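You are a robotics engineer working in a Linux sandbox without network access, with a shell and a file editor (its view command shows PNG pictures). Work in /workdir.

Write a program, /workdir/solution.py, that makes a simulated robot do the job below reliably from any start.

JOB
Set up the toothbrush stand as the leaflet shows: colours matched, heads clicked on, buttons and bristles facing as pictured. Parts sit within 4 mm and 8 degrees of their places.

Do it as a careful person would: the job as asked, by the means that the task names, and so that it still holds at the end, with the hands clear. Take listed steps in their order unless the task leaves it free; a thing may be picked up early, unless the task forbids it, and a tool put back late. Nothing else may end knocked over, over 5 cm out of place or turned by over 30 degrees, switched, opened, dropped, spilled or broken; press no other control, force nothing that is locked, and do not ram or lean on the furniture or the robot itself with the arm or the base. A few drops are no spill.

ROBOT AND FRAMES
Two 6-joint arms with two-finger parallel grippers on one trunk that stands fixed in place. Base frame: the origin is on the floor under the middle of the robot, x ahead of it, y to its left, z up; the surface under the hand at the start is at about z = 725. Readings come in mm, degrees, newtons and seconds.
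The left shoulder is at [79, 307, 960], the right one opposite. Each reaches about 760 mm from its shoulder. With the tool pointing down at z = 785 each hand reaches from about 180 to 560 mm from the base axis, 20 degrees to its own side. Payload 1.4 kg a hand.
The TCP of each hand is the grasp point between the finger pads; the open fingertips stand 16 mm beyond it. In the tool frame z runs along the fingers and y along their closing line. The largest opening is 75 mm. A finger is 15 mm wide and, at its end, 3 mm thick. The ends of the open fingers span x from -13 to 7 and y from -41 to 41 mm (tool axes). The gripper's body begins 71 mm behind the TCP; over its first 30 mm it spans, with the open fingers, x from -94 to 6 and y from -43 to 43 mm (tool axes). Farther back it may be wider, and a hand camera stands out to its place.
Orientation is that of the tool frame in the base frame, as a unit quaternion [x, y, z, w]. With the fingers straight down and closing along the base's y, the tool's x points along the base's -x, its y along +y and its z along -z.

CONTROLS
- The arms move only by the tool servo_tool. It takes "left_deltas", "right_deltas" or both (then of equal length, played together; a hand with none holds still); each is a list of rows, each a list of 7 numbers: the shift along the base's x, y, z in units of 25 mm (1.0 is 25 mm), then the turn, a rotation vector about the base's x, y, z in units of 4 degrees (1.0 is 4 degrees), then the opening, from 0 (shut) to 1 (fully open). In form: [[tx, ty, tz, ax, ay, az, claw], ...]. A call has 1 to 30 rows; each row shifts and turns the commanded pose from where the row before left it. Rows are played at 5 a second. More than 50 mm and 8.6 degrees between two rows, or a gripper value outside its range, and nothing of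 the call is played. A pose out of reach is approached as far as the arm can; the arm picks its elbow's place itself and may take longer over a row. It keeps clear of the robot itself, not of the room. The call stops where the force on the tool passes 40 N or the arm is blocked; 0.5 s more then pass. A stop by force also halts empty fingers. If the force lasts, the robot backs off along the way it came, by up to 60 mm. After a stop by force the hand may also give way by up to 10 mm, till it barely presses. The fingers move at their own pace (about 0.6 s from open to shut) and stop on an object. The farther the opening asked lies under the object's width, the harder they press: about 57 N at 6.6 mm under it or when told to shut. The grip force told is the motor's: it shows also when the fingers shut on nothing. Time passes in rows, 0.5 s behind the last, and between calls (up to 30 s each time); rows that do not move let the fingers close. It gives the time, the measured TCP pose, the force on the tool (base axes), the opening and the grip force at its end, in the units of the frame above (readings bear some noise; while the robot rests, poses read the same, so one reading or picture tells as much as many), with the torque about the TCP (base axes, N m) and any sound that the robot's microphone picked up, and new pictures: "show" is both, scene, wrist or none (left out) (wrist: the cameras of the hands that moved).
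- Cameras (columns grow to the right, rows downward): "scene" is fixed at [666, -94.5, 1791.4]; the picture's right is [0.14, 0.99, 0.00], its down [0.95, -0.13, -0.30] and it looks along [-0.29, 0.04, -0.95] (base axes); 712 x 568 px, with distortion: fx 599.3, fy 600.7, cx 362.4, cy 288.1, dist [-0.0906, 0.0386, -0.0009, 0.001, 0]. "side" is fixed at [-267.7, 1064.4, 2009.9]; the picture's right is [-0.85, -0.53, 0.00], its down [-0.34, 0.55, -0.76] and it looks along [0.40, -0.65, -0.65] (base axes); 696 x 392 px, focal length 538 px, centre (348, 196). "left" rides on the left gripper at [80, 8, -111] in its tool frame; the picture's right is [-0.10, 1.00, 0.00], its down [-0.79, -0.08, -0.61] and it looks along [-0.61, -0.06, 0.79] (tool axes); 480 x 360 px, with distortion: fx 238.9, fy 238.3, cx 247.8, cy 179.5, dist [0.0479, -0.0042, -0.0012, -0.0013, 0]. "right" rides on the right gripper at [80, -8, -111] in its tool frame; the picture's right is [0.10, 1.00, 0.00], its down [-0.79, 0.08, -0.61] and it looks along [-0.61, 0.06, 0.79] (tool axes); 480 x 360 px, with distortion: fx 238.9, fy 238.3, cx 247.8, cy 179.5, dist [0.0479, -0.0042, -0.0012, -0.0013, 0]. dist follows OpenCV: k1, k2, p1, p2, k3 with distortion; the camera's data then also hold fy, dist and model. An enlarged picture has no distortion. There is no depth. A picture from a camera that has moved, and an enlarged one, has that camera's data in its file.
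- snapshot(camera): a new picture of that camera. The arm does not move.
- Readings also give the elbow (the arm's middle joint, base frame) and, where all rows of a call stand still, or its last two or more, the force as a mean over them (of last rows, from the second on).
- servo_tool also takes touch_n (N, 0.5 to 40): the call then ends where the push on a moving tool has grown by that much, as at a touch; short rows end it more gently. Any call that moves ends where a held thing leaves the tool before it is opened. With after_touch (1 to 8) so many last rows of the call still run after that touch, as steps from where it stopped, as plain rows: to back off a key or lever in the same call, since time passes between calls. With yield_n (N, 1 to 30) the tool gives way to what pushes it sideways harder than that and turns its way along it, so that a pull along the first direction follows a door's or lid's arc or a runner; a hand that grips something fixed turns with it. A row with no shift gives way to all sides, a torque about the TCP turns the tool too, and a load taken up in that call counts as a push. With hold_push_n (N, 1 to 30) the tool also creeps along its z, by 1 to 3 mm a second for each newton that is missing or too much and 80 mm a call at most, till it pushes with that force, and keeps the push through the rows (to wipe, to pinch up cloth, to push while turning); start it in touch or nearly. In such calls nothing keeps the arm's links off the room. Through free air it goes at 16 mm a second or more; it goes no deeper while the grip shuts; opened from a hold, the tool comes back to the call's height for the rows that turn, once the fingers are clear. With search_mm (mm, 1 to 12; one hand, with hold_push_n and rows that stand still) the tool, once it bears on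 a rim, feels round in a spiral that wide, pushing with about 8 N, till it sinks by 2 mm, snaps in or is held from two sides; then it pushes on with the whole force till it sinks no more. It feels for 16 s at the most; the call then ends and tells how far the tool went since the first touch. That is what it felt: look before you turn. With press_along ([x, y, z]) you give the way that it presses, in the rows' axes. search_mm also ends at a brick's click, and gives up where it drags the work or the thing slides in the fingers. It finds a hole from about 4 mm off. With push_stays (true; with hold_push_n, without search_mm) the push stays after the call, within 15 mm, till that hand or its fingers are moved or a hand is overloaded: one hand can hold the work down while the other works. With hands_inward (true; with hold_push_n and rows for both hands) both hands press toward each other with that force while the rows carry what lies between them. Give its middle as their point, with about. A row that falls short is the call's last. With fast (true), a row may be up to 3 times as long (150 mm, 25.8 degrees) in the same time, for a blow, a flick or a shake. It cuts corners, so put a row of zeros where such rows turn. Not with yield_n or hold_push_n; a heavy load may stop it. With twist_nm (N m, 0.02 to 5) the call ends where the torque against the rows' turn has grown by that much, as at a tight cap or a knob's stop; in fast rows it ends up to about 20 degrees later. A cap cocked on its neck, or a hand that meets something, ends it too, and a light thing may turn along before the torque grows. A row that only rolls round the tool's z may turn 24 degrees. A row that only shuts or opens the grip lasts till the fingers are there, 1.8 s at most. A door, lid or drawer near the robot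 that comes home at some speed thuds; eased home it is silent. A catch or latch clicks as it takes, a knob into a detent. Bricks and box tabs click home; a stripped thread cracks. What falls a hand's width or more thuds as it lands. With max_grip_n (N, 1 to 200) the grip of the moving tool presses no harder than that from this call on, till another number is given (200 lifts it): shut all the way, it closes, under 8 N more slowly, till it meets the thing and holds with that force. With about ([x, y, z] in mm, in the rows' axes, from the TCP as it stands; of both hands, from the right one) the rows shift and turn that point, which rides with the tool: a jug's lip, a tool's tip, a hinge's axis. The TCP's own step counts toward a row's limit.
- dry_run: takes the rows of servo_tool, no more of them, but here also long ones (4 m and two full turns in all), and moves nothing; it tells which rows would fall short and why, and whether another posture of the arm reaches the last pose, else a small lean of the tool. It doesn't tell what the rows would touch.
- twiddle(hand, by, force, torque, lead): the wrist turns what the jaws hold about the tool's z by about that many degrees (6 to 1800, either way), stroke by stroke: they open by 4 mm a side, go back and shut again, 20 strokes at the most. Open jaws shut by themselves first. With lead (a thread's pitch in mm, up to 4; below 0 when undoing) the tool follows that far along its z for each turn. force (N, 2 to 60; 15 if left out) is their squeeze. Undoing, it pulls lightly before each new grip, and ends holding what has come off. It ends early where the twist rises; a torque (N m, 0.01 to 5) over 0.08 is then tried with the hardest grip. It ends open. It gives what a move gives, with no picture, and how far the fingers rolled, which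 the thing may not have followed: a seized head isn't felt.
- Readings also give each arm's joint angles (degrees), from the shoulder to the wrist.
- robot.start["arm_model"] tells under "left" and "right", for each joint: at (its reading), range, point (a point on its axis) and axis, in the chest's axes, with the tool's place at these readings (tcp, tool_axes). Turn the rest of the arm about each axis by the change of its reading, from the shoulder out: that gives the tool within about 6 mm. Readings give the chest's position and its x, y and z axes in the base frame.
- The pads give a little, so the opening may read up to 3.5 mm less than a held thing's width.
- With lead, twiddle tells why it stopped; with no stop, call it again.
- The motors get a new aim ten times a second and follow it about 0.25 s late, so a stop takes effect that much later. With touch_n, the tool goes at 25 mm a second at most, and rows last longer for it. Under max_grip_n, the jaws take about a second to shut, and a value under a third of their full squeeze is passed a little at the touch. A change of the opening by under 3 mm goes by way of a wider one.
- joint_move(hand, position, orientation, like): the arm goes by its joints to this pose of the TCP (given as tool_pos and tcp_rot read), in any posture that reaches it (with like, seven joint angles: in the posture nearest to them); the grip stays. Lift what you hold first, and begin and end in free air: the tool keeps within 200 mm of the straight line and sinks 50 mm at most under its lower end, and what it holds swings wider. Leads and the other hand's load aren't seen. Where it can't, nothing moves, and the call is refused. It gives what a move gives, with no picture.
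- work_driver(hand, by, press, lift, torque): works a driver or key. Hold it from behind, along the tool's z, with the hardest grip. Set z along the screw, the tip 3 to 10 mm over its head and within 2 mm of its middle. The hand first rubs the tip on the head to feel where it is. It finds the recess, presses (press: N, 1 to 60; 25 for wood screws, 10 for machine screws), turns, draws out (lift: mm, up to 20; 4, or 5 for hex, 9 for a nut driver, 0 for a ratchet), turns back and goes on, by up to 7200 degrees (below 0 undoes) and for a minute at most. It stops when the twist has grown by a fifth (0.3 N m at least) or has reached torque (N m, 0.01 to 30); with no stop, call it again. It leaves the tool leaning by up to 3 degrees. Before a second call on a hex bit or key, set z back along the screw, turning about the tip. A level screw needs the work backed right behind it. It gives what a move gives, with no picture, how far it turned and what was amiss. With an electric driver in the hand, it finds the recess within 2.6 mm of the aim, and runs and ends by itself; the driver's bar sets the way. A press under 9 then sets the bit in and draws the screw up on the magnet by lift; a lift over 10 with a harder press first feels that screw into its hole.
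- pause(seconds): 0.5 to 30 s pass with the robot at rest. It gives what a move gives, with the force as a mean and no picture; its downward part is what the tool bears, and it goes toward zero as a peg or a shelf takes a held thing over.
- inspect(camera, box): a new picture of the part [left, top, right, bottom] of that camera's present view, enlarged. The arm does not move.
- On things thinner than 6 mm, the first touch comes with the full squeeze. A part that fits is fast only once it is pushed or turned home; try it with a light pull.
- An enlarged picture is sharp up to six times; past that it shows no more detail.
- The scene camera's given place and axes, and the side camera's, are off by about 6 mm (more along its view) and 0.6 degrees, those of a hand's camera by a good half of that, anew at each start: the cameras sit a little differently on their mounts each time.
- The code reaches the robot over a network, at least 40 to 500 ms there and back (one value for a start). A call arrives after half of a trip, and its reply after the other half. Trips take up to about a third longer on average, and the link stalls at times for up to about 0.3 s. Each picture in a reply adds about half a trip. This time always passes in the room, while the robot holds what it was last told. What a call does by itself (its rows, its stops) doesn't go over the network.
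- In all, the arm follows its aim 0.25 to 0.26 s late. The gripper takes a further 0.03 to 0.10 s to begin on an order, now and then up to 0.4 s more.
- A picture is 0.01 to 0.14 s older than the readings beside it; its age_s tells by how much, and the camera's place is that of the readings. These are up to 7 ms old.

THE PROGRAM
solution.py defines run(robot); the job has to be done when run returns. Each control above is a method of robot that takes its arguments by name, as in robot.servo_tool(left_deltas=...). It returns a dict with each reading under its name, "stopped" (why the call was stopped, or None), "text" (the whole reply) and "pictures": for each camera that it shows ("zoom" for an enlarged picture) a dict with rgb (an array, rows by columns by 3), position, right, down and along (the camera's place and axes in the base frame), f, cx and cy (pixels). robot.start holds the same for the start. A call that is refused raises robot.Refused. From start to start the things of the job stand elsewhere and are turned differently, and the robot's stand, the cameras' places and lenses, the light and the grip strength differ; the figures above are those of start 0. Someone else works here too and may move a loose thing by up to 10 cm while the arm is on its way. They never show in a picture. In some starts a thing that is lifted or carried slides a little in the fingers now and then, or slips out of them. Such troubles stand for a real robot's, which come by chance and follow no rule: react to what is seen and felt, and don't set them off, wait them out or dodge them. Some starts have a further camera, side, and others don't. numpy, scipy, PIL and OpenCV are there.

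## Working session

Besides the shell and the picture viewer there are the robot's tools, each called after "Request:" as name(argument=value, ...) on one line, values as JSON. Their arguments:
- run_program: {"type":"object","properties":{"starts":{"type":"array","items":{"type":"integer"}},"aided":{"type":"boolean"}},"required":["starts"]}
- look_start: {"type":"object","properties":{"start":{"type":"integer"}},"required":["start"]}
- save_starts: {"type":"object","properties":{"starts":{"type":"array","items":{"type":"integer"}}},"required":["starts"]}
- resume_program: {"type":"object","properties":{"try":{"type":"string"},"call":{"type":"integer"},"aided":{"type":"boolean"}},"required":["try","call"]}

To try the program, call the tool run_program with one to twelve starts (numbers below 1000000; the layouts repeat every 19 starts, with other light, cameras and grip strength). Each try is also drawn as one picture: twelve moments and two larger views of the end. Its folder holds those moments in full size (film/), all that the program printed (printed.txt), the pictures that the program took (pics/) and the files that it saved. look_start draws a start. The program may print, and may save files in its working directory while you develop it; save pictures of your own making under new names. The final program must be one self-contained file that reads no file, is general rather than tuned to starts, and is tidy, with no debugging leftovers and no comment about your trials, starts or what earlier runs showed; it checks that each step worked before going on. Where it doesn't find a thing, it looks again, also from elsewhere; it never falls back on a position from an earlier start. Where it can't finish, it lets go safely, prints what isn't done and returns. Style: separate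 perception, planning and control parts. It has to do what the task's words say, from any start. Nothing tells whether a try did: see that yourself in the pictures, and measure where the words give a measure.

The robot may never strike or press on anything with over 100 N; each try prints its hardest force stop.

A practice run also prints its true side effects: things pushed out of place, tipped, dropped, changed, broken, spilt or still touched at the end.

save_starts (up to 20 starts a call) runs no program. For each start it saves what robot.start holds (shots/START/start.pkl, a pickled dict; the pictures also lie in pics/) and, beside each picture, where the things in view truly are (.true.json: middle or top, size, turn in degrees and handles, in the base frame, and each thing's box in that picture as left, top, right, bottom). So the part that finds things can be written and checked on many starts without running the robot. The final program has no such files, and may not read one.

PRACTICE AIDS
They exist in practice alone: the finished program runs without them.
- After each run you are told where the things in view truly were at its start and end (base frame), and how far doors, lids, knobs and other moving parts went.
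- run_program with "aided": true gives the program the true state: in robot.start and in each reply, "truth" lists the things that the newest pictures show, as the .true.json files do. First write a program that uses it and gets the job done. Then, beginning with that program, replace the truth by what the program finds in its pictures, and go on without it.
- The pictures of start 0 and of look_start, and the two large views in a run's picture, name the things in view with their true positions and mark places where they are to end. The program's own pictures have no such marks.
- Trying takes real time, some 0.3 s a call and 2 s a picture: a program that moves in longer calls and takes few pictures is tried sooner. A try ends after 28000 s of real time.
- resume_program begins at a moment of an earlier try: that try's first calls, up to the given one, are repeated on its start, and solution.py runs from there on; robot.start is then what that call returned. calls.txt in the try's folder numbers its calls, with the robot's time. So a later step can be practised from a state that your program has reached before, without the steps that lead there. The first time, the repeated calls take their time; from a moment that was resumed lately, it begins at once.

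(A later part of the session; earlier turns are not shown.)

```bash
cd /workdir; cat src/90_job.py src/70_driver.py
```

```text
# =====================================================================
# The job: the leaflet's steps in their order, each checked by sight.
# =====================================================================


class Job:
    def __init__(self, robot):
        self.worker = Worker(robot)
        self.scene, self.things = self.worker.scene, self.worker.scene.things
        self.seats = {thing: seat for step in leaflet_steps(self.things) for thing, seat in step.items()}
        self.given_up, self.shaken, self.moves = set(), False, 0

    # ----- what is done -----

    def in_seat(self, thing):
        """Whether the part is in or on its seat, whichever way it faces."""
        seat = self.seats[thing]
        if thing.lost or seat.base.lost or isinstance(thing.parent, Hand):
            return False
        error = inverse(seat.pose) @ thing.pose
        return norm(error[:2, 3]) < 3.5 and abs(error[2, 3]) < (12 if thing.kind == 'head' else 3.5) and lean_of(error) < 7

    def seated(self, thing):
        if not self.in_seat(thing) or (thing.kind == 'head' and thing not in self.worker.clicked):
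            return False
        return thing.round or (thing.faced and abs(yaw_of(inverse(self.seats[thing].pose) @ thing.pose)) < YAW_LIMIT)

    def open_parts(self):
        return [thing for thing in self.seats if not self.seated(thing)]

    # ----- looking -----

    def find(self, thing):
        """Looks again, from ever other sides, until it is known where the thing is and whether it stands."""
        worker, tried = self.worker, [np.array([1.0, 0, 0])]

        def look_there():
            known = np.transpose(tried + [clue.side(thing.pose) for clue in thing.clues])
            points = apply(thing.pose, np.array([solid.centre for solid in thing.solids]))
            way = worker.look_at(thing, points, (200, 400), lambda ways: 10 * (
                np.maximum((ways @ known).max(1) - 0.7, 0) + np.maximum(0.55 - ways[:, 2], 0)))
            tried.extend([] if way is None else [way])

        def look_over():
            self.scene.belief.hang(thing, None)
            worker.look_over_table(thing)

        def confirm():
            count = self.scene.count
            worker.driver.look_closely('scene', thing.surroundings(), search=True)
            for _ in range(3):
                if thing.glimpsed and not thing.lost:
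                    count = self.scene.count
                    look_there()
            if thing.glimpsed:
                thing.question(count)
                thing.refuted += [thing.pose] if thing.lost else []

        looks = [look_over, worker.look_around]
        if thing.seen:
            looks = [look_there] * (thing.known + (thing.parent is not None)) + looks + [look_there, look_over, look_there]
        for look in looks:
            if thing.lost:
                look()
            if thing.glimpsed and not thing.lost:
                confirm()
                thing.glimpsed = False
        thing.clues, thing.refuted = [], []
        if thing.lost:
            thing.known = False
            raise Trouble(f'the {thing.name} is not to be found')

    def find_front(self, thing):
        """Looks at a standing part from its sides until its button or bristles show."""
        tried = [np.array([1.0, 0, 0])]
        for _ in range(4):
            if not thing.faced and not thing.lost:
                way = self.worker.look_at(thing, apply(thing.pose, thing.solids[-1].centre[None] * UP), (150, 320),
                                          lambda ways: 3 * (ways @ np.transpose(tried)).max(1) + 2 * ways[:, 2] ** 2)
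                tried.extend([] if way is None else [way])

    def check_front(self, thing):
        """Makes sure which way a part in its seat faces."""
        for attempt in range(4):
            self.find_front(thing)
            if not thing.faced or self.scene.belief.doubt(thing, self.things['stand'])[5, 5] < (YAW_DOUBT * DEG) ** 2:
                return
            self.worker.look_at_front(thing, attempt)

    # ----- acting -----

    def carry(self, thing, seat, keep_clear=np.zeros((0, 3))):
        """One move of a part: into its seat, or to a spot on the table."""
        if not isinstance(thing.parent, Hand):
            if thing.lying:
                self.scene.settle(thing)
            transfer = Transfer(self.scene, thing, seat, keep_clear)
            cost, *taking = transfer.taking()
            if np.isfinite(cost):
                self.worker.take(thing, *taking)
            elif thing.kind == 'ring' and np.isfinite((drawing := transfer.drawing())[0]):
                return self.worker.draw_in(thing, *drawing[1:])
            elif seat and (neighbour := transfer.neighbour()):
                return self.carry(neighbour, None, apply(shift(*thing.pose[:3, 3]), 90 * CORNERS))
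            else:
                raise Trouble(f'the hands can\'t bring the {thing.name} to its place')
        transfer = Transfer(self.scene, thing, seat, keep_clear)
        cost, place = transfer.setting()
        if not np.isfinite(cost):
            cost, place = transfer.laying() if thing.lying else Transfer(self.scene, thing, None, keep_clear).setting()
        if not np.isfinite(cost):
            raise Trouble(f'no place for the {thing.name}')
        self.worker.put(thing, place)

    def advance(self, thing):
        """Looks at how things stand and makes the next move for this part; False once none is needed."""
        seat = self.seats[thing]
        for each in (self.things['stand'], seat.base, *self.scene.known(), thing):
            if (each.lost or each.glimpsed) and not isinstance(each.parent, Hand):
                self.find(each)
        if self.in_seat(thing):
            if thing.parent is not seat.base:
                self.scene.belief.hang(thing, seat.base)
            if not thing.round:
                self.check_front(thing)
            if self.seated(thing):
                return thing.kind == 'head' and seat.base not in self.given_up and self.advance(seat.base)
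            cost, *twisting = Transfer(self.scene, thing, seat).twisting()
            if not np.isfinite(cost) or not thing.faced:
                raise Trouble(f'the {thing.name} can\'t be turned to face the right way')
            self.worker.twist(thing, seat, *twisting)
        else:
            if not isinstance(thing.parent, Hand) and not thing.lying:
                self.find_front(thing)
            self.carry(thing, seat)
        self.worker.driver.look('scene')
        self.moves += 1
        return True

    def persist(self, act):
        """Acts until the act asks for no further turn; after trouble it begins again from what is seen then."""
        troubles = []
        for _ in range(16):
            try:
                if self.shaken:
                    self.worker.recover()
                    self.shaken = False
                if not act():
                    return True
            except (Trouble, ValueError) as trouble:
                print(f'Trouble: {trouble}.')
                self.shaken = True
                troubles.append(str(trouble))
                if troubles.count(str(trouble)) > (1 if 'found' in str(trouble) else 3):
                    break
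        return False

    def arrange_stand(self):
        """Slides the stand to where the hands reach its seats, if that is worth it."""
        for thing in self.things.values():
            if thing.kind != 'leaflet' and thing.lost:
                self.find(thing)
        self.put_down()
        for thing in self.scene.known('handle'):
            self.find_front(thing)
        slides = Slides(self.scene, self.seats, self.open_parts())
        path = slides.best()
        for start, goal, in_the_way in path:
            for thing in in_the_way:
                self.carry(thing, None, slides.swept(path))
            cost, name, grasp = slides.grasp(start, goal)
            if not np.isfinite(cost):
                raise Trouble('the stand can\'t be gripped')
            self.worker.slide(name, grasp, slides.places[goal])

    def put_down(self):
        """Sets what the hands still hold on a free spot of the table."""
        for hand in self.worker.hands.values():
            if hand.held:
                self.carry(hand.held, None)

    def free_hands(self):
        if not self.persist(self.put_down):
            self.persist(self.worker.let_go)

    def fit_all(self):
        for thing, seat in self.seats.items():
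            ready = seat.base.known and (seat.base not in self.seats or self.in_seat(seat.base))
            if ready and thing not in self.given_up and not self.persist(lambda: self.advance(thing)):
                self.given_up.add(thing)
                self.free_hands()

    def inspect(self):
        """Doubts all that was fitted, and looks at it anew with the arms aside."""
        self.worker.stand_back()
        for thing in self.seats:
            if self.in_seat(thing):
                self.scene.belief.loosen(thing, spread(0.3, 0.5, 0.3, 3))
        self.worker.driver.look('scene')
        self.worker.driver.look_closely('scene', np.vstack([thing.span() for thing in (self.things['stand'], *self.seats)]))

    def run(self):
        self.persist(self.worker.look_around)
        self.persist(self.arrange_stand)
        self.free_hands()
        self.fit_all()
        for _ in range(3):
            moves = self.moves
            self.persist(self.inspect)
            self.fit_all()
            if self.moves == moves:
                break
        self.persist(self.worker.stand_back)
        left = ', '.join(thing.name for thing in self.open_parts())
        print(f'Not done: {left}.' if left else 'The stand is set up.')


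def run(robot):
    Job(robot).run()
# =====================================================================
# Control, part 1: the driver turns postures and true tool poses into rows,
# and hands every reply to the scene.
# =====================================================================

STIFFNESS = np.array([80, 80, 80, 10, 10, 10]) * 1000.0     # of the joints, N mm per radian
FRICTION = np.array([0.06, 0.33, 0.14, 0.14, 0.1, 0.1])     # degrees by which each joint trails its aim


class Trouble(Exception):
    """A step did not go as planned."""


class Driver:
    def __init__(self, robot, scene):
        self.robot, self.scene, self.reply, self.heard = robot, scene, robot.start, ''
        self.aim = {name: hand.reading for name, hand in scene.hands.items()}
        self.goal = {name: hand.joints for name, hand in scene.hands.items()}
        self.claw = {name: hand.opening for name, hand in scene.hands.items()}
        self.heading = {name: np.zeros(6) for name in HANDS}        # which way each joint last went
        self.sag = {name: np.zeros((2, 3)) for name in HANDS}       # shift and turn that the aim must be ahead

    def _call(self, control, **arguments):
        try:
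            return getattr(self.robot, control)(**arguments)
        except self.robot.Refused as refusal:
            for name in HANDS:
                self._forget_aim(name)
            raise Trouble(f'{control} was refused ({refusal})') from refusal

    def _forget_aim(self, name):
        self.aim[name], self.goal[name] = self.scene.hands[name].reading, self.scene.hands[name].joints

    def _command(self, name, joints, force):
        """The aim that brings the motors to these angles and pushes with a force (N, base axes) at the TCP."""
        self.heading[name] = (self.heading[name] + (joints - self.goal[name]) / 0.15).clip(-1, 1)
        self.goal[name] = joints
        torques = arm_jacobian(name, joints)[:3].T @ (arm_frames(name, joints)[-1][:3, :3].T @ force)
        ahead = self.heading[name] * FRICTION + torques / STIFFNESS / DEG
        return moved(arm_frames(name, joints + ahead)[-1], *self.sag[name])

    def _rows(self, name, postures, pace, force):
        rows, claw = [], float(np.clip(self.claw[name] / OPEN, 0, 1))
        for joints in postures:
            aim = self._command(name, joints, force)
            offset, rotation = gap_between(self.aim[name], aim)
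            count = int(max(norm(offset) / pace, norm(rotation) / np.clip(pace / 4, 2, 8)) + 0.999) or 1
            rows += [[*map(float, offset / count / 25), *map(float, rotation / count / 4), claw]] * count
            self.aim[name] = aim
        return rows + [[0.0] * 6 + [claw]]

    def play(self, paths, pace=45.0, force=np.zeros(3), free=True, **options):
        """Takes one hand or both through postures, at most pace mm a row. In free air the sag is learnt."""
        rows = {name: self._rows(name, postures, pace, force) for name, postures in paths.items()}
        length, short = max(map(len, rows.values())), False
        rows = {name: part + part[-1:] * (length - len(part)) for name, part in rows.items()}
        for first in range(0, length, 30):
            deltas = {f'{name}_deltas': part[first:first + 30] for name, part in rows.items()}
            self.reply = self._call('servo_tool', **deltas, **options)
            self.scene.read(self.reply)
            self.heard += ' '.join(line for line in self.reply['text'].split('\n') if 'heard' in line)
            if self.reply['stopped'] or 'measured one' in self.reply['text'] or 'out of reach' in self.reply['text']:
                short = True
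                break
        for name in paths:
            hand = self.scene.hands[name]
            if short:
                self._forget_aim(name)
            elif free:
                miss = np.array(gap_between(hand.reading, arm_frames(name, self.goal[name])[-1]))
                self.sag[name] = (self.sag[name] + miss * (0.9 if norm(miss[0]) > 3 else 0.55)).clip(-20, 20)
        if self.reply['stopped'] or (short and first + 30 < length):
            raise Trouble(self.reply['stopped'] or 'the arm fell short of its way')

    def move(self, name, poses, pace, **options):
        """Takes the tool through true poses."""
        postures = self.scene.hands[name].joints_for(np.array(poses))
        if np.isnan(postures).any():
            raise Trouble(f'a pose is out of the {name} arm\'s reach')
        self.play({name: postures}, pace, **options)

    def grip(self, name, opening):
        self.claw[name] = opening
        self.play({name: []}, free=False)
        return self.scene.hands[name].opening

    def look(self, camera):
        self.scene.see(camera, self._call('snapshot', camera=camera)['pictures'][camera])

    def look_closely(self, camera, points, search=False):
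        """An enlarged picture of these points, if the camera has them in view."""
        lens = self.scene.lenses[camera]
        seen = apply(inverse(self.scene.cameras[camera].pose), points)
        if seen[:, 2].max() < 20:
            return
        size = np.array(lens['rgb'].shape[1::-1])
        pixels = ((lens['cx'], lens['cy']) + lens['f'] * seen[:, :2] / seen[:, 2:].clip(20, None)).clip(0, size)
        if np.ptp(pixels, axis=0).min() < 2:
            return
        half = size * np.clip((np.ptp(pixels, axis=0) / size).max() / 2 + 0.03, 1 / 12, 0.4)
        middle = ((pixels.min(0) + pixels.max(0)) / 2).clip(half, size - half)
        reply = self._call('inspect', camera=camera, box=[int(v) for v in (*(middle - half), *(middle + half))])
        self.scene.see(camera, reply['pictures']['zoom'], enlarged=True, search=search)
```

```bash
cd /workdir; cat src/50_scene.py
```

```text
# =====================================================================
# Perception, part 3: the scene. Known things are followed from picture to
# picture; unknown and missing ones are searched for by their colour.
# =====================================================================

# For each kind of thing: its solids, the colour to search for, and the yaws that look different.
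KINDS = {
    'stand': (stand_solids, 'slate', 360), 'rack': (rack_solids, 'sky', 180), 'holder': (holder_solids, 'white', 180),
    'beaker': (beaker_solids, 'yellow', 0), 'handle': (handle_solids, None, 0),
    'dispenser': (dispenser_solids, 'teal', 0), 'ring': (ring_solids, None, 0), 'head': (head_solids, None, 0),
    'leaflet': (leaflet_solids, None, 0),
}
FLOORS = {'stand': STAND_FLOOR, 'rack': RACK_FLOOR, 'holder': HOLDER_FLOOR}
FRONTS = ('handle', 'head')                                 # the last solid of these marks the front
LYING = {'handle': 91, 'dispenser': 90, 'beaker': 93, 'ring': 90, 'head': 91}       # the lean of a fallen part
PLAN_X, PLAN_Y = np.arange(100, 1000, 5.0), np.arange(-700, 700, 5.0)


class Thing(Node):
    def __init__(self, kind, label=None):
        solids, key, self.yaws = KINDS[kind]
        super().__init__(kind if label is None else f'{label} {kind}', np.eye(4),
                         solids=solids(label) if label in COLOURS else solids())
        self.kind, self.label = kind, label
        self.round, self.radius = kind in LYING and kind not in FRONTS, self.solids[0].points[:, 0].max()
        self.known, self.faced = False, kind not in FRONTS
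        self.seen = self.missed = 0             # the last pictures that showed it, and that should have
        self.clues, self.refuted = [], []       # the last pictures in which it was found anew; finds that proved false
        self.glimpsed = False                   # found anew, but from one side only: it may stand or lie
        points = np.vstack([solid.points for solid in self.solids])
        self.box = np.array([points.min(0), points.max(0)])
        self.middle = np.array([0, 0, self.box[1, 2] / 2])
        self.plain = {'handle': self.solids[:-1], 'head': plain_head_solids()}.get(kind, self.solids)
        self.patches = [solid for solid in self.solids if solid.colour == (key or label) and solid.traced]
        if kind == 'head':
            self.patches = [Solid('blue', self.solids[-1].points), Solid('tufts', points[points[:, 1] > -7.2])]
        elif kind == 'dispenser':
            self.patches.append(Solid('tube', points))

    @property
    def shape(self):
        """The solids to look for; the button or bristles are left out while the front is unknown."""
        return self.solids if self.faced else self.plain

    @property
    def lost(self):
        return not self.known or self.missed > self.seen

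    def question(self, count):
        """From now on it counts as lost, unless a picture after this one shows it."""
        self.missed = max(self.missed, count + 0.5)

    @property
    def lying(self):
        return lean_of(self.pose) > 45

    def placed(self):
        pose = self.pose
        return [(solid, pose) for solid in self.shape]

    def level_doubt(self, pose, deviation):
        """A covariance in the thing's own axes at this pose, from deviations in base axes about its middle."""
        return carried(deviation, frame(pose[:3, :3].T, self.middle))

    def slack(self):
        """The covariance of how far it may have been nudged, or have slid in the fingers, unnoticed."""
        if isinstance(self.parent, Hand):
            return carried(np.array([3, 1, 4, 2 * DEG, 6 * DEG, 2 * DEG]), inverse(self.local)) \
                + np.diag(spread(0, 2, 0, 4) ** 2)
        if self.lying:
            return self.level_doubt(self.pose, spread(6, 4, 5, 6)) + np.diag(spread(0, 0, 0, 20) ** 2)
        return np.diag((spread(6, 0.3, 0.3, 4) if self.parent is None else spread(1, 2, 2, 8)) ** 2)

    def span(self, low=0.0, high=np.inf):
        """The corners of a box around the part of the thing between two heights."""
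        box = self.box.clip((-np.inf, -np.inf, low), (np.inf, np.inf, high))
        return apply(self.pose, np.array(list(itertools.product(*box.T))))

    def surroundings(self):
        """The corners of a box that holds the thing whichever way it is turned."""
        return apply(self.pose, self.middle[None]) + CORNERS * (np.ptp(self.box, axis=0).max() / 2 + 5)


class Clue:
    """A view together with what was known when it was taken, so that guesses can be tried on it later."""

    def __init__(self, view, camera_doubt, others):
        self.view, self.camera, self.doubt, self.others = view, view.camera.pose, camera_doubt, others

    def match(self, thing, pose, doubt):
        pose = inverse(self.camera) @ pose
        carry = adjoint(inverse(pose))
        return Match(self.view, thing.plain, pose, carry @ self.doubt @ carry.T + doubt, self.others)

    def side(self, pose):
        """The direction from which it shows a thing at this pose."""
        return unit(self.camera[:3, 3] - pose[:3, 3])

    def scale(self, pose):
        return self.view.focal / norm(self.camera[:3, 3] - pose[:3, 3])


class Scene:
    def __init__(self, start):
        self.belief, self.hands, self.cameras, self.mounts = Belief(), {}, {}, {}
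        for name in HANDS:
            self.hands[name] = self.belief.add(Hand(name, self._reading(start, name)), Hand.DEVIATION)
        for name, picture in start['pictures'].items():
            pose, hand = picture_pose(picture), self.hands.get(name)
            if hand:
                self.mounts[name] = pose = inverse(hand.reading) @ pose
            deviation = spread(2.2, 4.6, 0.3, 0.3) if hand else spread(5, 10, 0.6, 0.6)
            self.cameras[name] = self.belief.add(Node(name, pose, hand), deviation)
        labels = {'handle': COLOURS, 'ring': COLOURS, 'head': ('first', 'second', 'third')}
        things = [Thing(kind, label) for kind in KINDS for label in labels.get(kind, [None])]
        self.things = {thing.name: self.belief.add(thing, np.zeros(6)) for thing in things}
        self.lenses, self.samples = dict(start['pictures']), {name: [] for name in self.cameras}
        self.wood, self.count, self.edges = {}, 0, None
        self.plan = np.zeros((3, len(PLAN_X), len(PLAN_Y)), np.float32)
        self.read(start)

    @staticmethod
    def _reading(reply, name):
        return frame(Rotation.from_quat(reply[f'{name}_tcp_rot']).as_matrix(), reply[f'{name}_tool_pos'])

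    def read(self, reply):
        for name, hand in self.hands.items():
            if f'{name}_tool_pos' in reply:
                hand.take_reading(self._reading(reply, name), self.belief)
                hand.opening = reply[f'{name}_width']

    def known(self, *kinds):
        return [thing for thing in self.things.values() if thing.known and (not kinds or thing.kind in kinds)]

    def see(self, name, picture, enlarged=False, search=True):
        """Takes in one picture of the named camera."""
        hand = self.hands.get(name)
        if hand:
            hand.take_reading(picture_pose(picture) @ inverse(self.mounts[name]), self.belief)
        if not enlarged and len(self.samples[name]) < 5:
            self.samples[name].append(picture)
            self.wood[name] = wood_colour(self.samples[name])
        if self.wood.get(name) is None:
            return None
        self.count += 1
        view = View(picture, self.cameras[name], self.wood[name])
        if hand and hand.held is None and not enlarged:
            self._see_fingers(view, hand)
        for thing in self._in_view(view):
            self._follow(view, thing)
        for thing in self.things.values():
            if search and (thing.lost or thing.glimpsed) and thing.parent is None:
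                self._search(view, thing)
            if thing.kind == 'head' and not thing.lost:
                self._see_tufts(view, thing)
            elif thing.kind == 'handle' and thing.seen == self.count:
                self._see_button(view, thing)
        if not enlarged and not self.things['leaflet'].known:
            self._map(view)
        return view

    def solids(self, *but):
        """The solids of the robot and the known things with their poses, but for those of the given nodes."""
        nodes = [node for node in (*self.hands.values(), *self.known()) if node not in but]
        return [item for node in nodes for item in node.placed()] + [(SHELF, np.eye(4))]

    def clear_share(self, name, camera, points, placed):
        """The share of the points that the named camera would see from this pose, past the given solids."""
        back, lens = inverse(camera), self.lenses[name]
        seen = apply(back, points)
        pixels = (lens['cx'], lens['cy']) + lens['f'] * seen[:, :2] / seen[:, 2:].clip(1, None)
        inside = ((pixels > 20) & (pixels < np.array(lens['rgb'].shape[1::-1]) - 20)).all(1) & (seen[:, 2] > 20)
        if not inside.any():
            return 0.0
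        return np.mean(inside & (first_hits(unit(seen), [(solid, back @ pose) for solid, pose in placed])[0] > norm(seen)))

    # ----- following known things -----

    def _others(self, view, *but):
        back = inverse(view.camera.pose)
        return [(solid, back @ pose) for solid, pose in self.solids(*but)]

    def _in_view(self, view):
        """The known things in the picture, the clearest first."""
        back, weights = inverse(view.camera.pose), {}
        for thing in self.known():
            outline = Outline(view, thing.shape, back @ thing.pose, [])
            if len(outline):
                outline = Outline(view, thing.shape, back @ thing.pose, self._others(view, thing))
                weights[thing] = len(outline) * (0.3 if thing.kind in ('head', 'ring', 'holder') else 1)
        return sorted((thing for thing in weights if weights[thing]), key=weights.get, reverse=True)

    def _see_fingers(self, view, hand):
        pose, jacobian = self.belief.relative(hand, view.camera)
        doubt = self.belief.doubt(hand, view.camera)
        match = Match(view, hand.fingers(), pose, doubt + np.diag(spread(0.3, 0.3, 0.1, 0.1) ** 2), [])
        if match.count > 20 and match.support > 0.7 and match.surprise < 25:
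            self.belief.update(jacobian, *match.blurred(spread(0.4, 0.4, 0.5, 0.5)))

    def _follow(self, view, thing):
        """Matches a thing where it is expected and, if that fits badly, as if it or its base had been nudged."""
        self.belief.loosen(thing, thing.slack() / 3600)
        pose, jacobian = self.belief.relative(thing, view.camera)
        doubt, others = self.belief.doubt(thing, view.camera), self._others(view, thing)
        match = Match(view, thing.shape, pose, doubt, others)
        if match.count < 12:
            return
        nudges, root = [(thing, thing.slack())], thing.root
        if isinstance(root, Hand):
            nudges.append((thing, 9 * thing.slack()))
        elif root is not thing and root.seen < self.count:
            nudges.append((root, root.slack()))
        for node, slack in nudges:
            if match.support < 0.8 or match.surprise > 25:
                carry = adjoint(inverse(thing.pose) @ node.pose)
                wider = Match(view, thing.shape, pose, doubt + carry @ slack @ carry.T, others)
                better = wider.found.sum() > (0.9 if match.surprise > 25 else 1.25) * match.found.sum()
                if better and wider.count >= 30 and wider.support > 0.78 and wider.surprise < 25:
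                    self.belief.loosen(node, slack)
                    match = wider
                    break
        if match.surprise < 25 and match.support > (0.6 if match.certain else 0.75):
            self.belief.update(jacobian, *match.blurred(spread(0.15, 0.15, 0.08, self._yaw_blur(view, thing, match))))
            if match.count >= 20:
                thing.seen = self.count
        elif match.count >= 20 and match.filled < 0.3:
            thing.missed = self.count

    @staticmethod
    def _yaw_blur(view, thing, match):
        """An outline tells which way a button faces only if that is seen in full, and never which way bristles do."""
        if thing.kind != 'handle':
            return 40.0 if thing.kind == 'head' else 0.08
        pose, button = inverse(view.camera.pose) @ thing.pose, thing.solids[-1]
        facing = unit(inverse(pose)[:3, 3] - button.centre)[1] < -0.47
        shown = match.found[match.outline.owner == len(thing.solids) - 1].sum()
        return 1.0 if facing and shown >= 10 and view.contains(view.project(apply(pose, button.points))).all() else 40.0

    def _turn(self, thing, yaw, deviation):
        """Takes in that a front is elsewhere than was thought. What rides on the thing may have turned too, or not."""
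        self.belief.hang(thing, thing.parent, turn('z', yaw))
        self.belief.loosen(thing, spread(0, 0, 0, deviation))
        thing.faced = True
        for rider in self.known('head'):
            if rider.parent is thing:
                self.belief.hang(rider, thing, turn('z', -yaw))
                self.belief.loosen(rider, spread(0, 0, 0, abs(yaw)))

    def _see_button(self, view, handle):
        """Turns a handle so that its button lies where the picture shows it; doubts its front if it is missing."""
        yaws = np.arange(-180, 180, 5)
        poses = inverse(view.camera.pose) @ handle.pose @ turn('z', yaws)
        spots = apply(poses, np.array([[0, -handle.radius, BUTTON_Z]]))[:, 0]
        rays, pixels = unit(spots), view.project(spots)
        size = view.focal * 10 / spots[:, 2] * (rays * poses[:, :3, 1]).sum(1)
        size *= view.contains(pixels) & (first_hits(rays, self._others(view, handle))[0] > norm(spots) - 3)
        evidence = sample(view.share['white'], pixels) * (size > 3)
        mean = np.sum(evidence ** 4 * np.exp(1j * yaws * DEG))
        yaw = np.angle(mean) / DEG

        def in_full_view(yaw):
            return size[np.abs(wrap(yaws - yaw)) < 33].min() > 6

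        if (evidence > 0.6).sum() >= 3 and abs(mean) > 0.9 * np.sum(evidence ** 4):
            if not handle.faced or (abs(yaw) > 10 and in_full_view(yaw)):
                self._turn(handle, yaw, 10)
        if not isinstance(handle.parent, Hand) and in_full_view(0) and evidence[np.abs(yaws) < 33].max() < 0.3:
            handle.faced = False

    def _see_tufts(self, view, head):
        """Takes in which way a head faces, if the picture shows its bristles large and in full."""
        pose = inverse(view.camera.pose) @ head.pose
        spots = apply(pose, DISC_Z * UP + 8 * CORNERS)
        if not (20 < spots[:, 2].min() < view.focal / 2.3 and view.contains(view.project(spots)).all()) or (
                first_hits(unit(spots), self._others(view, head))[0] < norm(spots) - 10).any():
            return
        tufts = Tufts(view, pose)
        if tufts.likeness < 0.88 or tufts.deviation > 15:
            return
        doubt = self.belief.doubt(head, view.camera)[5, 5] / DEG ** 2
        if not head.faced or tufts.yaw ** 2 > 6 * (doubt + tufts.deviation ** 2):
            self._turn(head, tufts.yaw, tufts.deviation + 2)
        elif tufts.deviation < 5:
            self.belief.pin(head, view.camera, pose @ turn('z', tufts.yaw), spread(1e3, 1e3, 1e3, tufts.deviation))

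    # ----- searching -----

    def floor_at(self, point, thing):
        """The height of what a thing at this point stands on."""
        for plate_ in self.known(*FLOORS):
            local = apply(inverse(plate_.pose), np.array([point]))[0]
            if thing.kind not in FLOORS and (np.abs(local[:2]) < plate_.solids[0].points[:, :2].max(0)).all():
                return TABLE_Z + FLOORS[plate_.kind]
        return TABLE_Z

    def _guesses(self, view, thing, patch, attitudes, blob):
        """Poses, in one of the attitudes, in which a patch of the thing would lie at the blob; each with its fit."""
        camera, moments = view.camera.pose, cv2.moments(blob)
        ray = camera[:3, :3] @ view.rays(np.array([moments['m10'], moments['m01']]) / moments['m00'])
        if ray[2] > -0.1:
            return []
        centres, floor = apply(attitudes, patch.centre[None])[:, 0], TABLE_Z
        for _ in range(2):
            points = camera[:3, 3] + np.outer(floor + centres[:, 2] - camera[2, 3], ray / ray[2])
            floor = self.floor_at(points.mean(0), thing)
        poses = frame(position=points - centres) @ attitudes
        seen = inverse(camera) @ poses
        fits = view.stems(seen) if patch.colour == 'blue' else view.overlaps(patch, seen, blob)
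        peaks = ndimage.maximum_filter1d(fits, 9, mode='wrap')
        return [(fit, pose) for fit, peak, pose in zip(fits, peaks, poses) if fit == peak > 0.3]

    def _plausible(self, view, thing, pose):
        """Whether a thing can be there: on the table, and not inside another one."""
        if not (PLAN_X[0] < pose[0, 3] < PLAN_X[-1] and PLAN_Y[0] < pose[1, 3] < PLAN_Y[-1]):
            return False
        if any(norm(pose[:3, 3] - false[:3, 3]) < 15 for false in thing.refuted):
            return False
        middle = apply(pose, thing.solids[0].centre[None])
        for other in self.known():
            local = apply(inverse(other.pose), middle)[0]
            if other is not thing and other.kind != 'holder' and not other.lost and any(
                    (solid.planes[:, :3] @ local + solid.planes[:, 3]).max() < 0 for solid in other.solids):
                return False
        if thing.seen and self.edges is not None:
            return self.inland(middle[0]) > -20
        angles = np.linspace(0, 2 * np.pi, 16, endpoint=False)
        size = np.abs(thing.solids[0].points[:, :2]).max(0) + (30 if thing.kind == 'handle' else 10)
        around = np.c_[np.c_[np.cos(angles), np.sin(angles)] * size * 1.3, np.zeros(16)]
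        pixels = view.project(apply(inverse(view.camera.pose) @ pose, around))
        return sample(view.share['wood'] + view.share['sky'], pixels).mean() > 0.3

    def _candidates(self, view, thing, others):
        """Likely poses. A part that was seen before may have fallen over since."""
        attitudes = [turn('z', np.arange(0, 360 if thing.kind == 'head' else max(thing.yaws, 1), 6))]
        if thing.seen and thing.kind in LYING:
            fallen = turn('z', np.arange(0, 360, 6)) @ shift(z=thing.radius) @ turn('x', LYING[thing.kind])
            attitudes.append(np.vstack([fallen @ turn('z', roll) for roll in ((90, 180, 270) if thing.kind == 'head' else (0,))]))
        poses = []
        for patch in thing.patches if thing.seen else [patch for patch in thing.patches[:2] if thing.kind != 'head']:
            like = ('dark', 'bristle', patch.colour, *MIXTURES.get(patch.colour, ())) if thing.seen else ()
            known = [(solid, pose) for solid, pose in others if solid.colour in like
                     or (solid.colour == 'dark' and solid.radius < 75 and view.camera.parent)]
            blobs = view.blobs(patch.colour, cv2.dilate(view.mask(known), np.ones((7, 7), np.uint8)))
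            for each in attitudes:
                guesses = [guess for blob in blobs for guess in self._guesses(view, thing, patch, each, blob)]
                ranked = (pose for _, pose in sorted(guesses, key=lambda guess: -guess[0]))
                poses += itertools.islice((pose for pose in ranked if self._plausible(view, thing, pose)), 4)
        return poses

    def _search(self, view, thing):
        """Takes the pose that fits best in this view and in the last ones that showed the thing."""
        clue, options = Clue(view, self.belief.doubt(view.camera, None), self._others(view, thing)), []
        for pose in self._candidates(view, thing, clue.others) + ([] if thing.lost else [thing.pose]):
            doubt = thing.level_doubt(pose, spread(10, 3, 4, 8) if lean_of(pose) > 45 else
                                      spread(14, 3 if thing.kind == 'handle' else 0.2, 0.1, 6))
            match = clue.match(thing, pose, doubt)
            if match.count >= (14 if thing.kind == 'ring' else 45) and match.support > 0.78 and match.filled > 0.6:
                earlier = [each.match(thing, pose @ from_twist(match.twist), doubt / 3) for each in thing.clues]
                worth = match.length + sum(max(each.length, 0) for each in earlier)
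                options.append((worth * (0.95 if lean_of(pose) > 45 else 1), pose, doubt, match, earlier))
        if not options:
            return
        _, pose, doubt, match, earlier = max(options, key=lambda option: option[0])
        self.belief.reset(thing, None, pose, doubt)
        self.belief.update(self.belief.relative(thing, view.camera)[1], match.information, match.pull)
        confirmed = match.count >= 40 and any(each.count >= 40 and each.support > 0.75 and old.side(pose) @ clue.side(pose) < 0.87
                                              for each, old in zip(earlier, thing.clues))
        thing.glimpsed = thing.seen > 0 and thing.kind in LYING and not confirmed
        rivals = [old for old in thing.clues if old.side(pose) @ clue.side(pose) > 0.97]
        clues = [old for old in thing.clues if old not in rivals] + [max([clue] + rivals, key=lambda each: each.scale(pose))]
        thing.clues = clues[-3:] if thing.glimpsed else []
        thing.known, thing.seen, thing.faced = True, self.count, thing.kind not in FRONTS
        if thing.kind == 'rack':
            self._find_heads(view, thing)

    def _find_heads(self, view, rack):
        """Turns the rack so that its heads stand where the picture shows them."""
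        heads = [thing for thing in self.things.values() if thing.kind == 'head']
        places = [shift(x, RACK_Y, RACK_FLOOR) for x in RACK_X]
        axis = np.vstack([apply(place, np.array([(0, 0, z) for z in range(25, 70, 5)])) for place in places])
        pixels = view.project(apply(inverse(view.camera.pose) @ rack.pose @ turn('z', [0, 180]), axis))
        shown = sample(view.share['bristle'], pixels).mean(1)
        if abs(shown[0] - shown[1]) < 0.25 and any(head.parent is rack or not head.seen for head in heads):
            rack.known = False
            return
        self.belief.hang(rack, None, turn('z', 180 * shown.argmax()))
        for head, place in zip(heads, places):
            if not head.seen:
                self.belief.reset(head, rack, place, spread(0.4, 0.3, 0.6, 3))
                head.known, head.faced, head.seen = True, True, self.count

    def settle(self, thing):
        """Takes in that a thing stands or lies flat on what is under it, unless it lies across an edge."""
        pose = thing.pose
        if not thing.lying:
            rest = shift(*pose[:2, 3], self.floor_at(pose[:3, 3], thing)) @ turn('z', yaw_of(pose))
            return self.belief.pin(thing, None, rest, spread(1e3, 0.2, 0.2, 1e3))
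        floors = {self.floor_at(point, thing) for point in thing.span()}
        rest = shift(*pose[:2, 3], min(floors) + thing.radius) @ laid_flat(pose, LYING[thing.kind])
        offset, rotation = gap_between(pose, rest)
        if len(floors) == 1 and abs(offset[2]) < 7 and norm(rotation) < 7:
            self.belief.pin(thing, None, rest, spread(1e3, 0.4, 1, 1e3), frame(pose[:3, :3].T))

    # ----- the table and the leaflet -----

    def _map(self, view):
        """Adds the picture to a plan of the table's plane: how often seen, as wood and as white."""
        points = np.stack(np.broadcast_arrays(PLAN_X[:, None], PLAN_Y, TABLE_Z), -1)
        seen = apply(inverse(view.camera.pose), points)
        pixels = view.project(seen).clip(-1, 2000)
        hidden = cv2.dilate(view.mask(self._others(view)), np.ones((5, 5), np.uint8))
        doubt = self.belief.doubt(view.camera, None)
        blur = np.trace(doubt[:3, :3]) + np.trace(doubt[3:5, 3:5]) * (norm(seen) ** 2 / (view.camera.pose[2, 3] - TABLE_Z)) ** 2
        weight = (seen[..., 2] > 50) * view.contains(pixels) * (sample(hidden, pixels) == 0) * 100 / (100 + blur)
        self.plan += weight * np.stack([np.ones_like(weight), *(sample(view.share[c], pixels) for c in ('wood', 'white'))])

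    def find_table(self):
        """The table is the hull of the largest wooden patch."""
        wood = ndimage.binary_opening(self.plan[1] > 0.7 * (self.plan[0] + 0.05), iterations=3)
        patches, count = ndimage.label(wood)
        if count:
            i, j = np.nonzero(patches == 1 + np.bincount(patches[wood] - 1).argmax())
            self.edges = ConvexHull(np.c_[PLAN_X[i], PLAN_Y[j]]).equations

    def inland(self, points):
        """How far points lie inside the table's edges."""
        return -(points[..., :2] @ self.edges[:, :2].T + self.edges[:, 2]).max(-1)

    def find_leaflet(self):
        """The leaflet's lower edge has white behind it, and wood before it and at both ends."""
        wood, white = self.plan[1:] / (self.plan[0] + 0.05)
        grid = np.stack(np.broadcast_arrays(np.arange(-55, 56)[:, None] * 5.0, np.arange(-55, 56) * 5.0, 0.0), -1)
        best = 0
        for yaw in range(0, 360, 3):
            x, y = np.moveaxis(apply(turn('z', -yaw), grid)[..., :2], -1, 0)
            behind, before = (np.abs(x) < 205) & (0 < y) & (y < 50), (np.abs(x) < 205) & (-30 < y) & (y < 0)
            ends = (np.abs(np.abs(x) - 230) < 15) & (-10 < y) & (y < 25)
            score = sum(cv2.filter2D(image, -1, (part / part.sum()).astype(np.float32), borderType=cv2.BORDER_CONSTANT)
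                        for image, part in ((white - wood, behind), (wood - white, before), (wood - white, ends)))
            if score.max() > best:
                best, (i, j) = score.max(), np.unravel_index(score.argmax(), score.shape)
                pose = shift(PLAN_X[i], PLAN_Y[j], TABLE_Z) @ turn('z', yaw)
        if best > 1.4:
            self.belief.reset(self.things['leaflet'], None, pose, np.zeros(6))
            self.things['leaflet'].known = True
        return best
```

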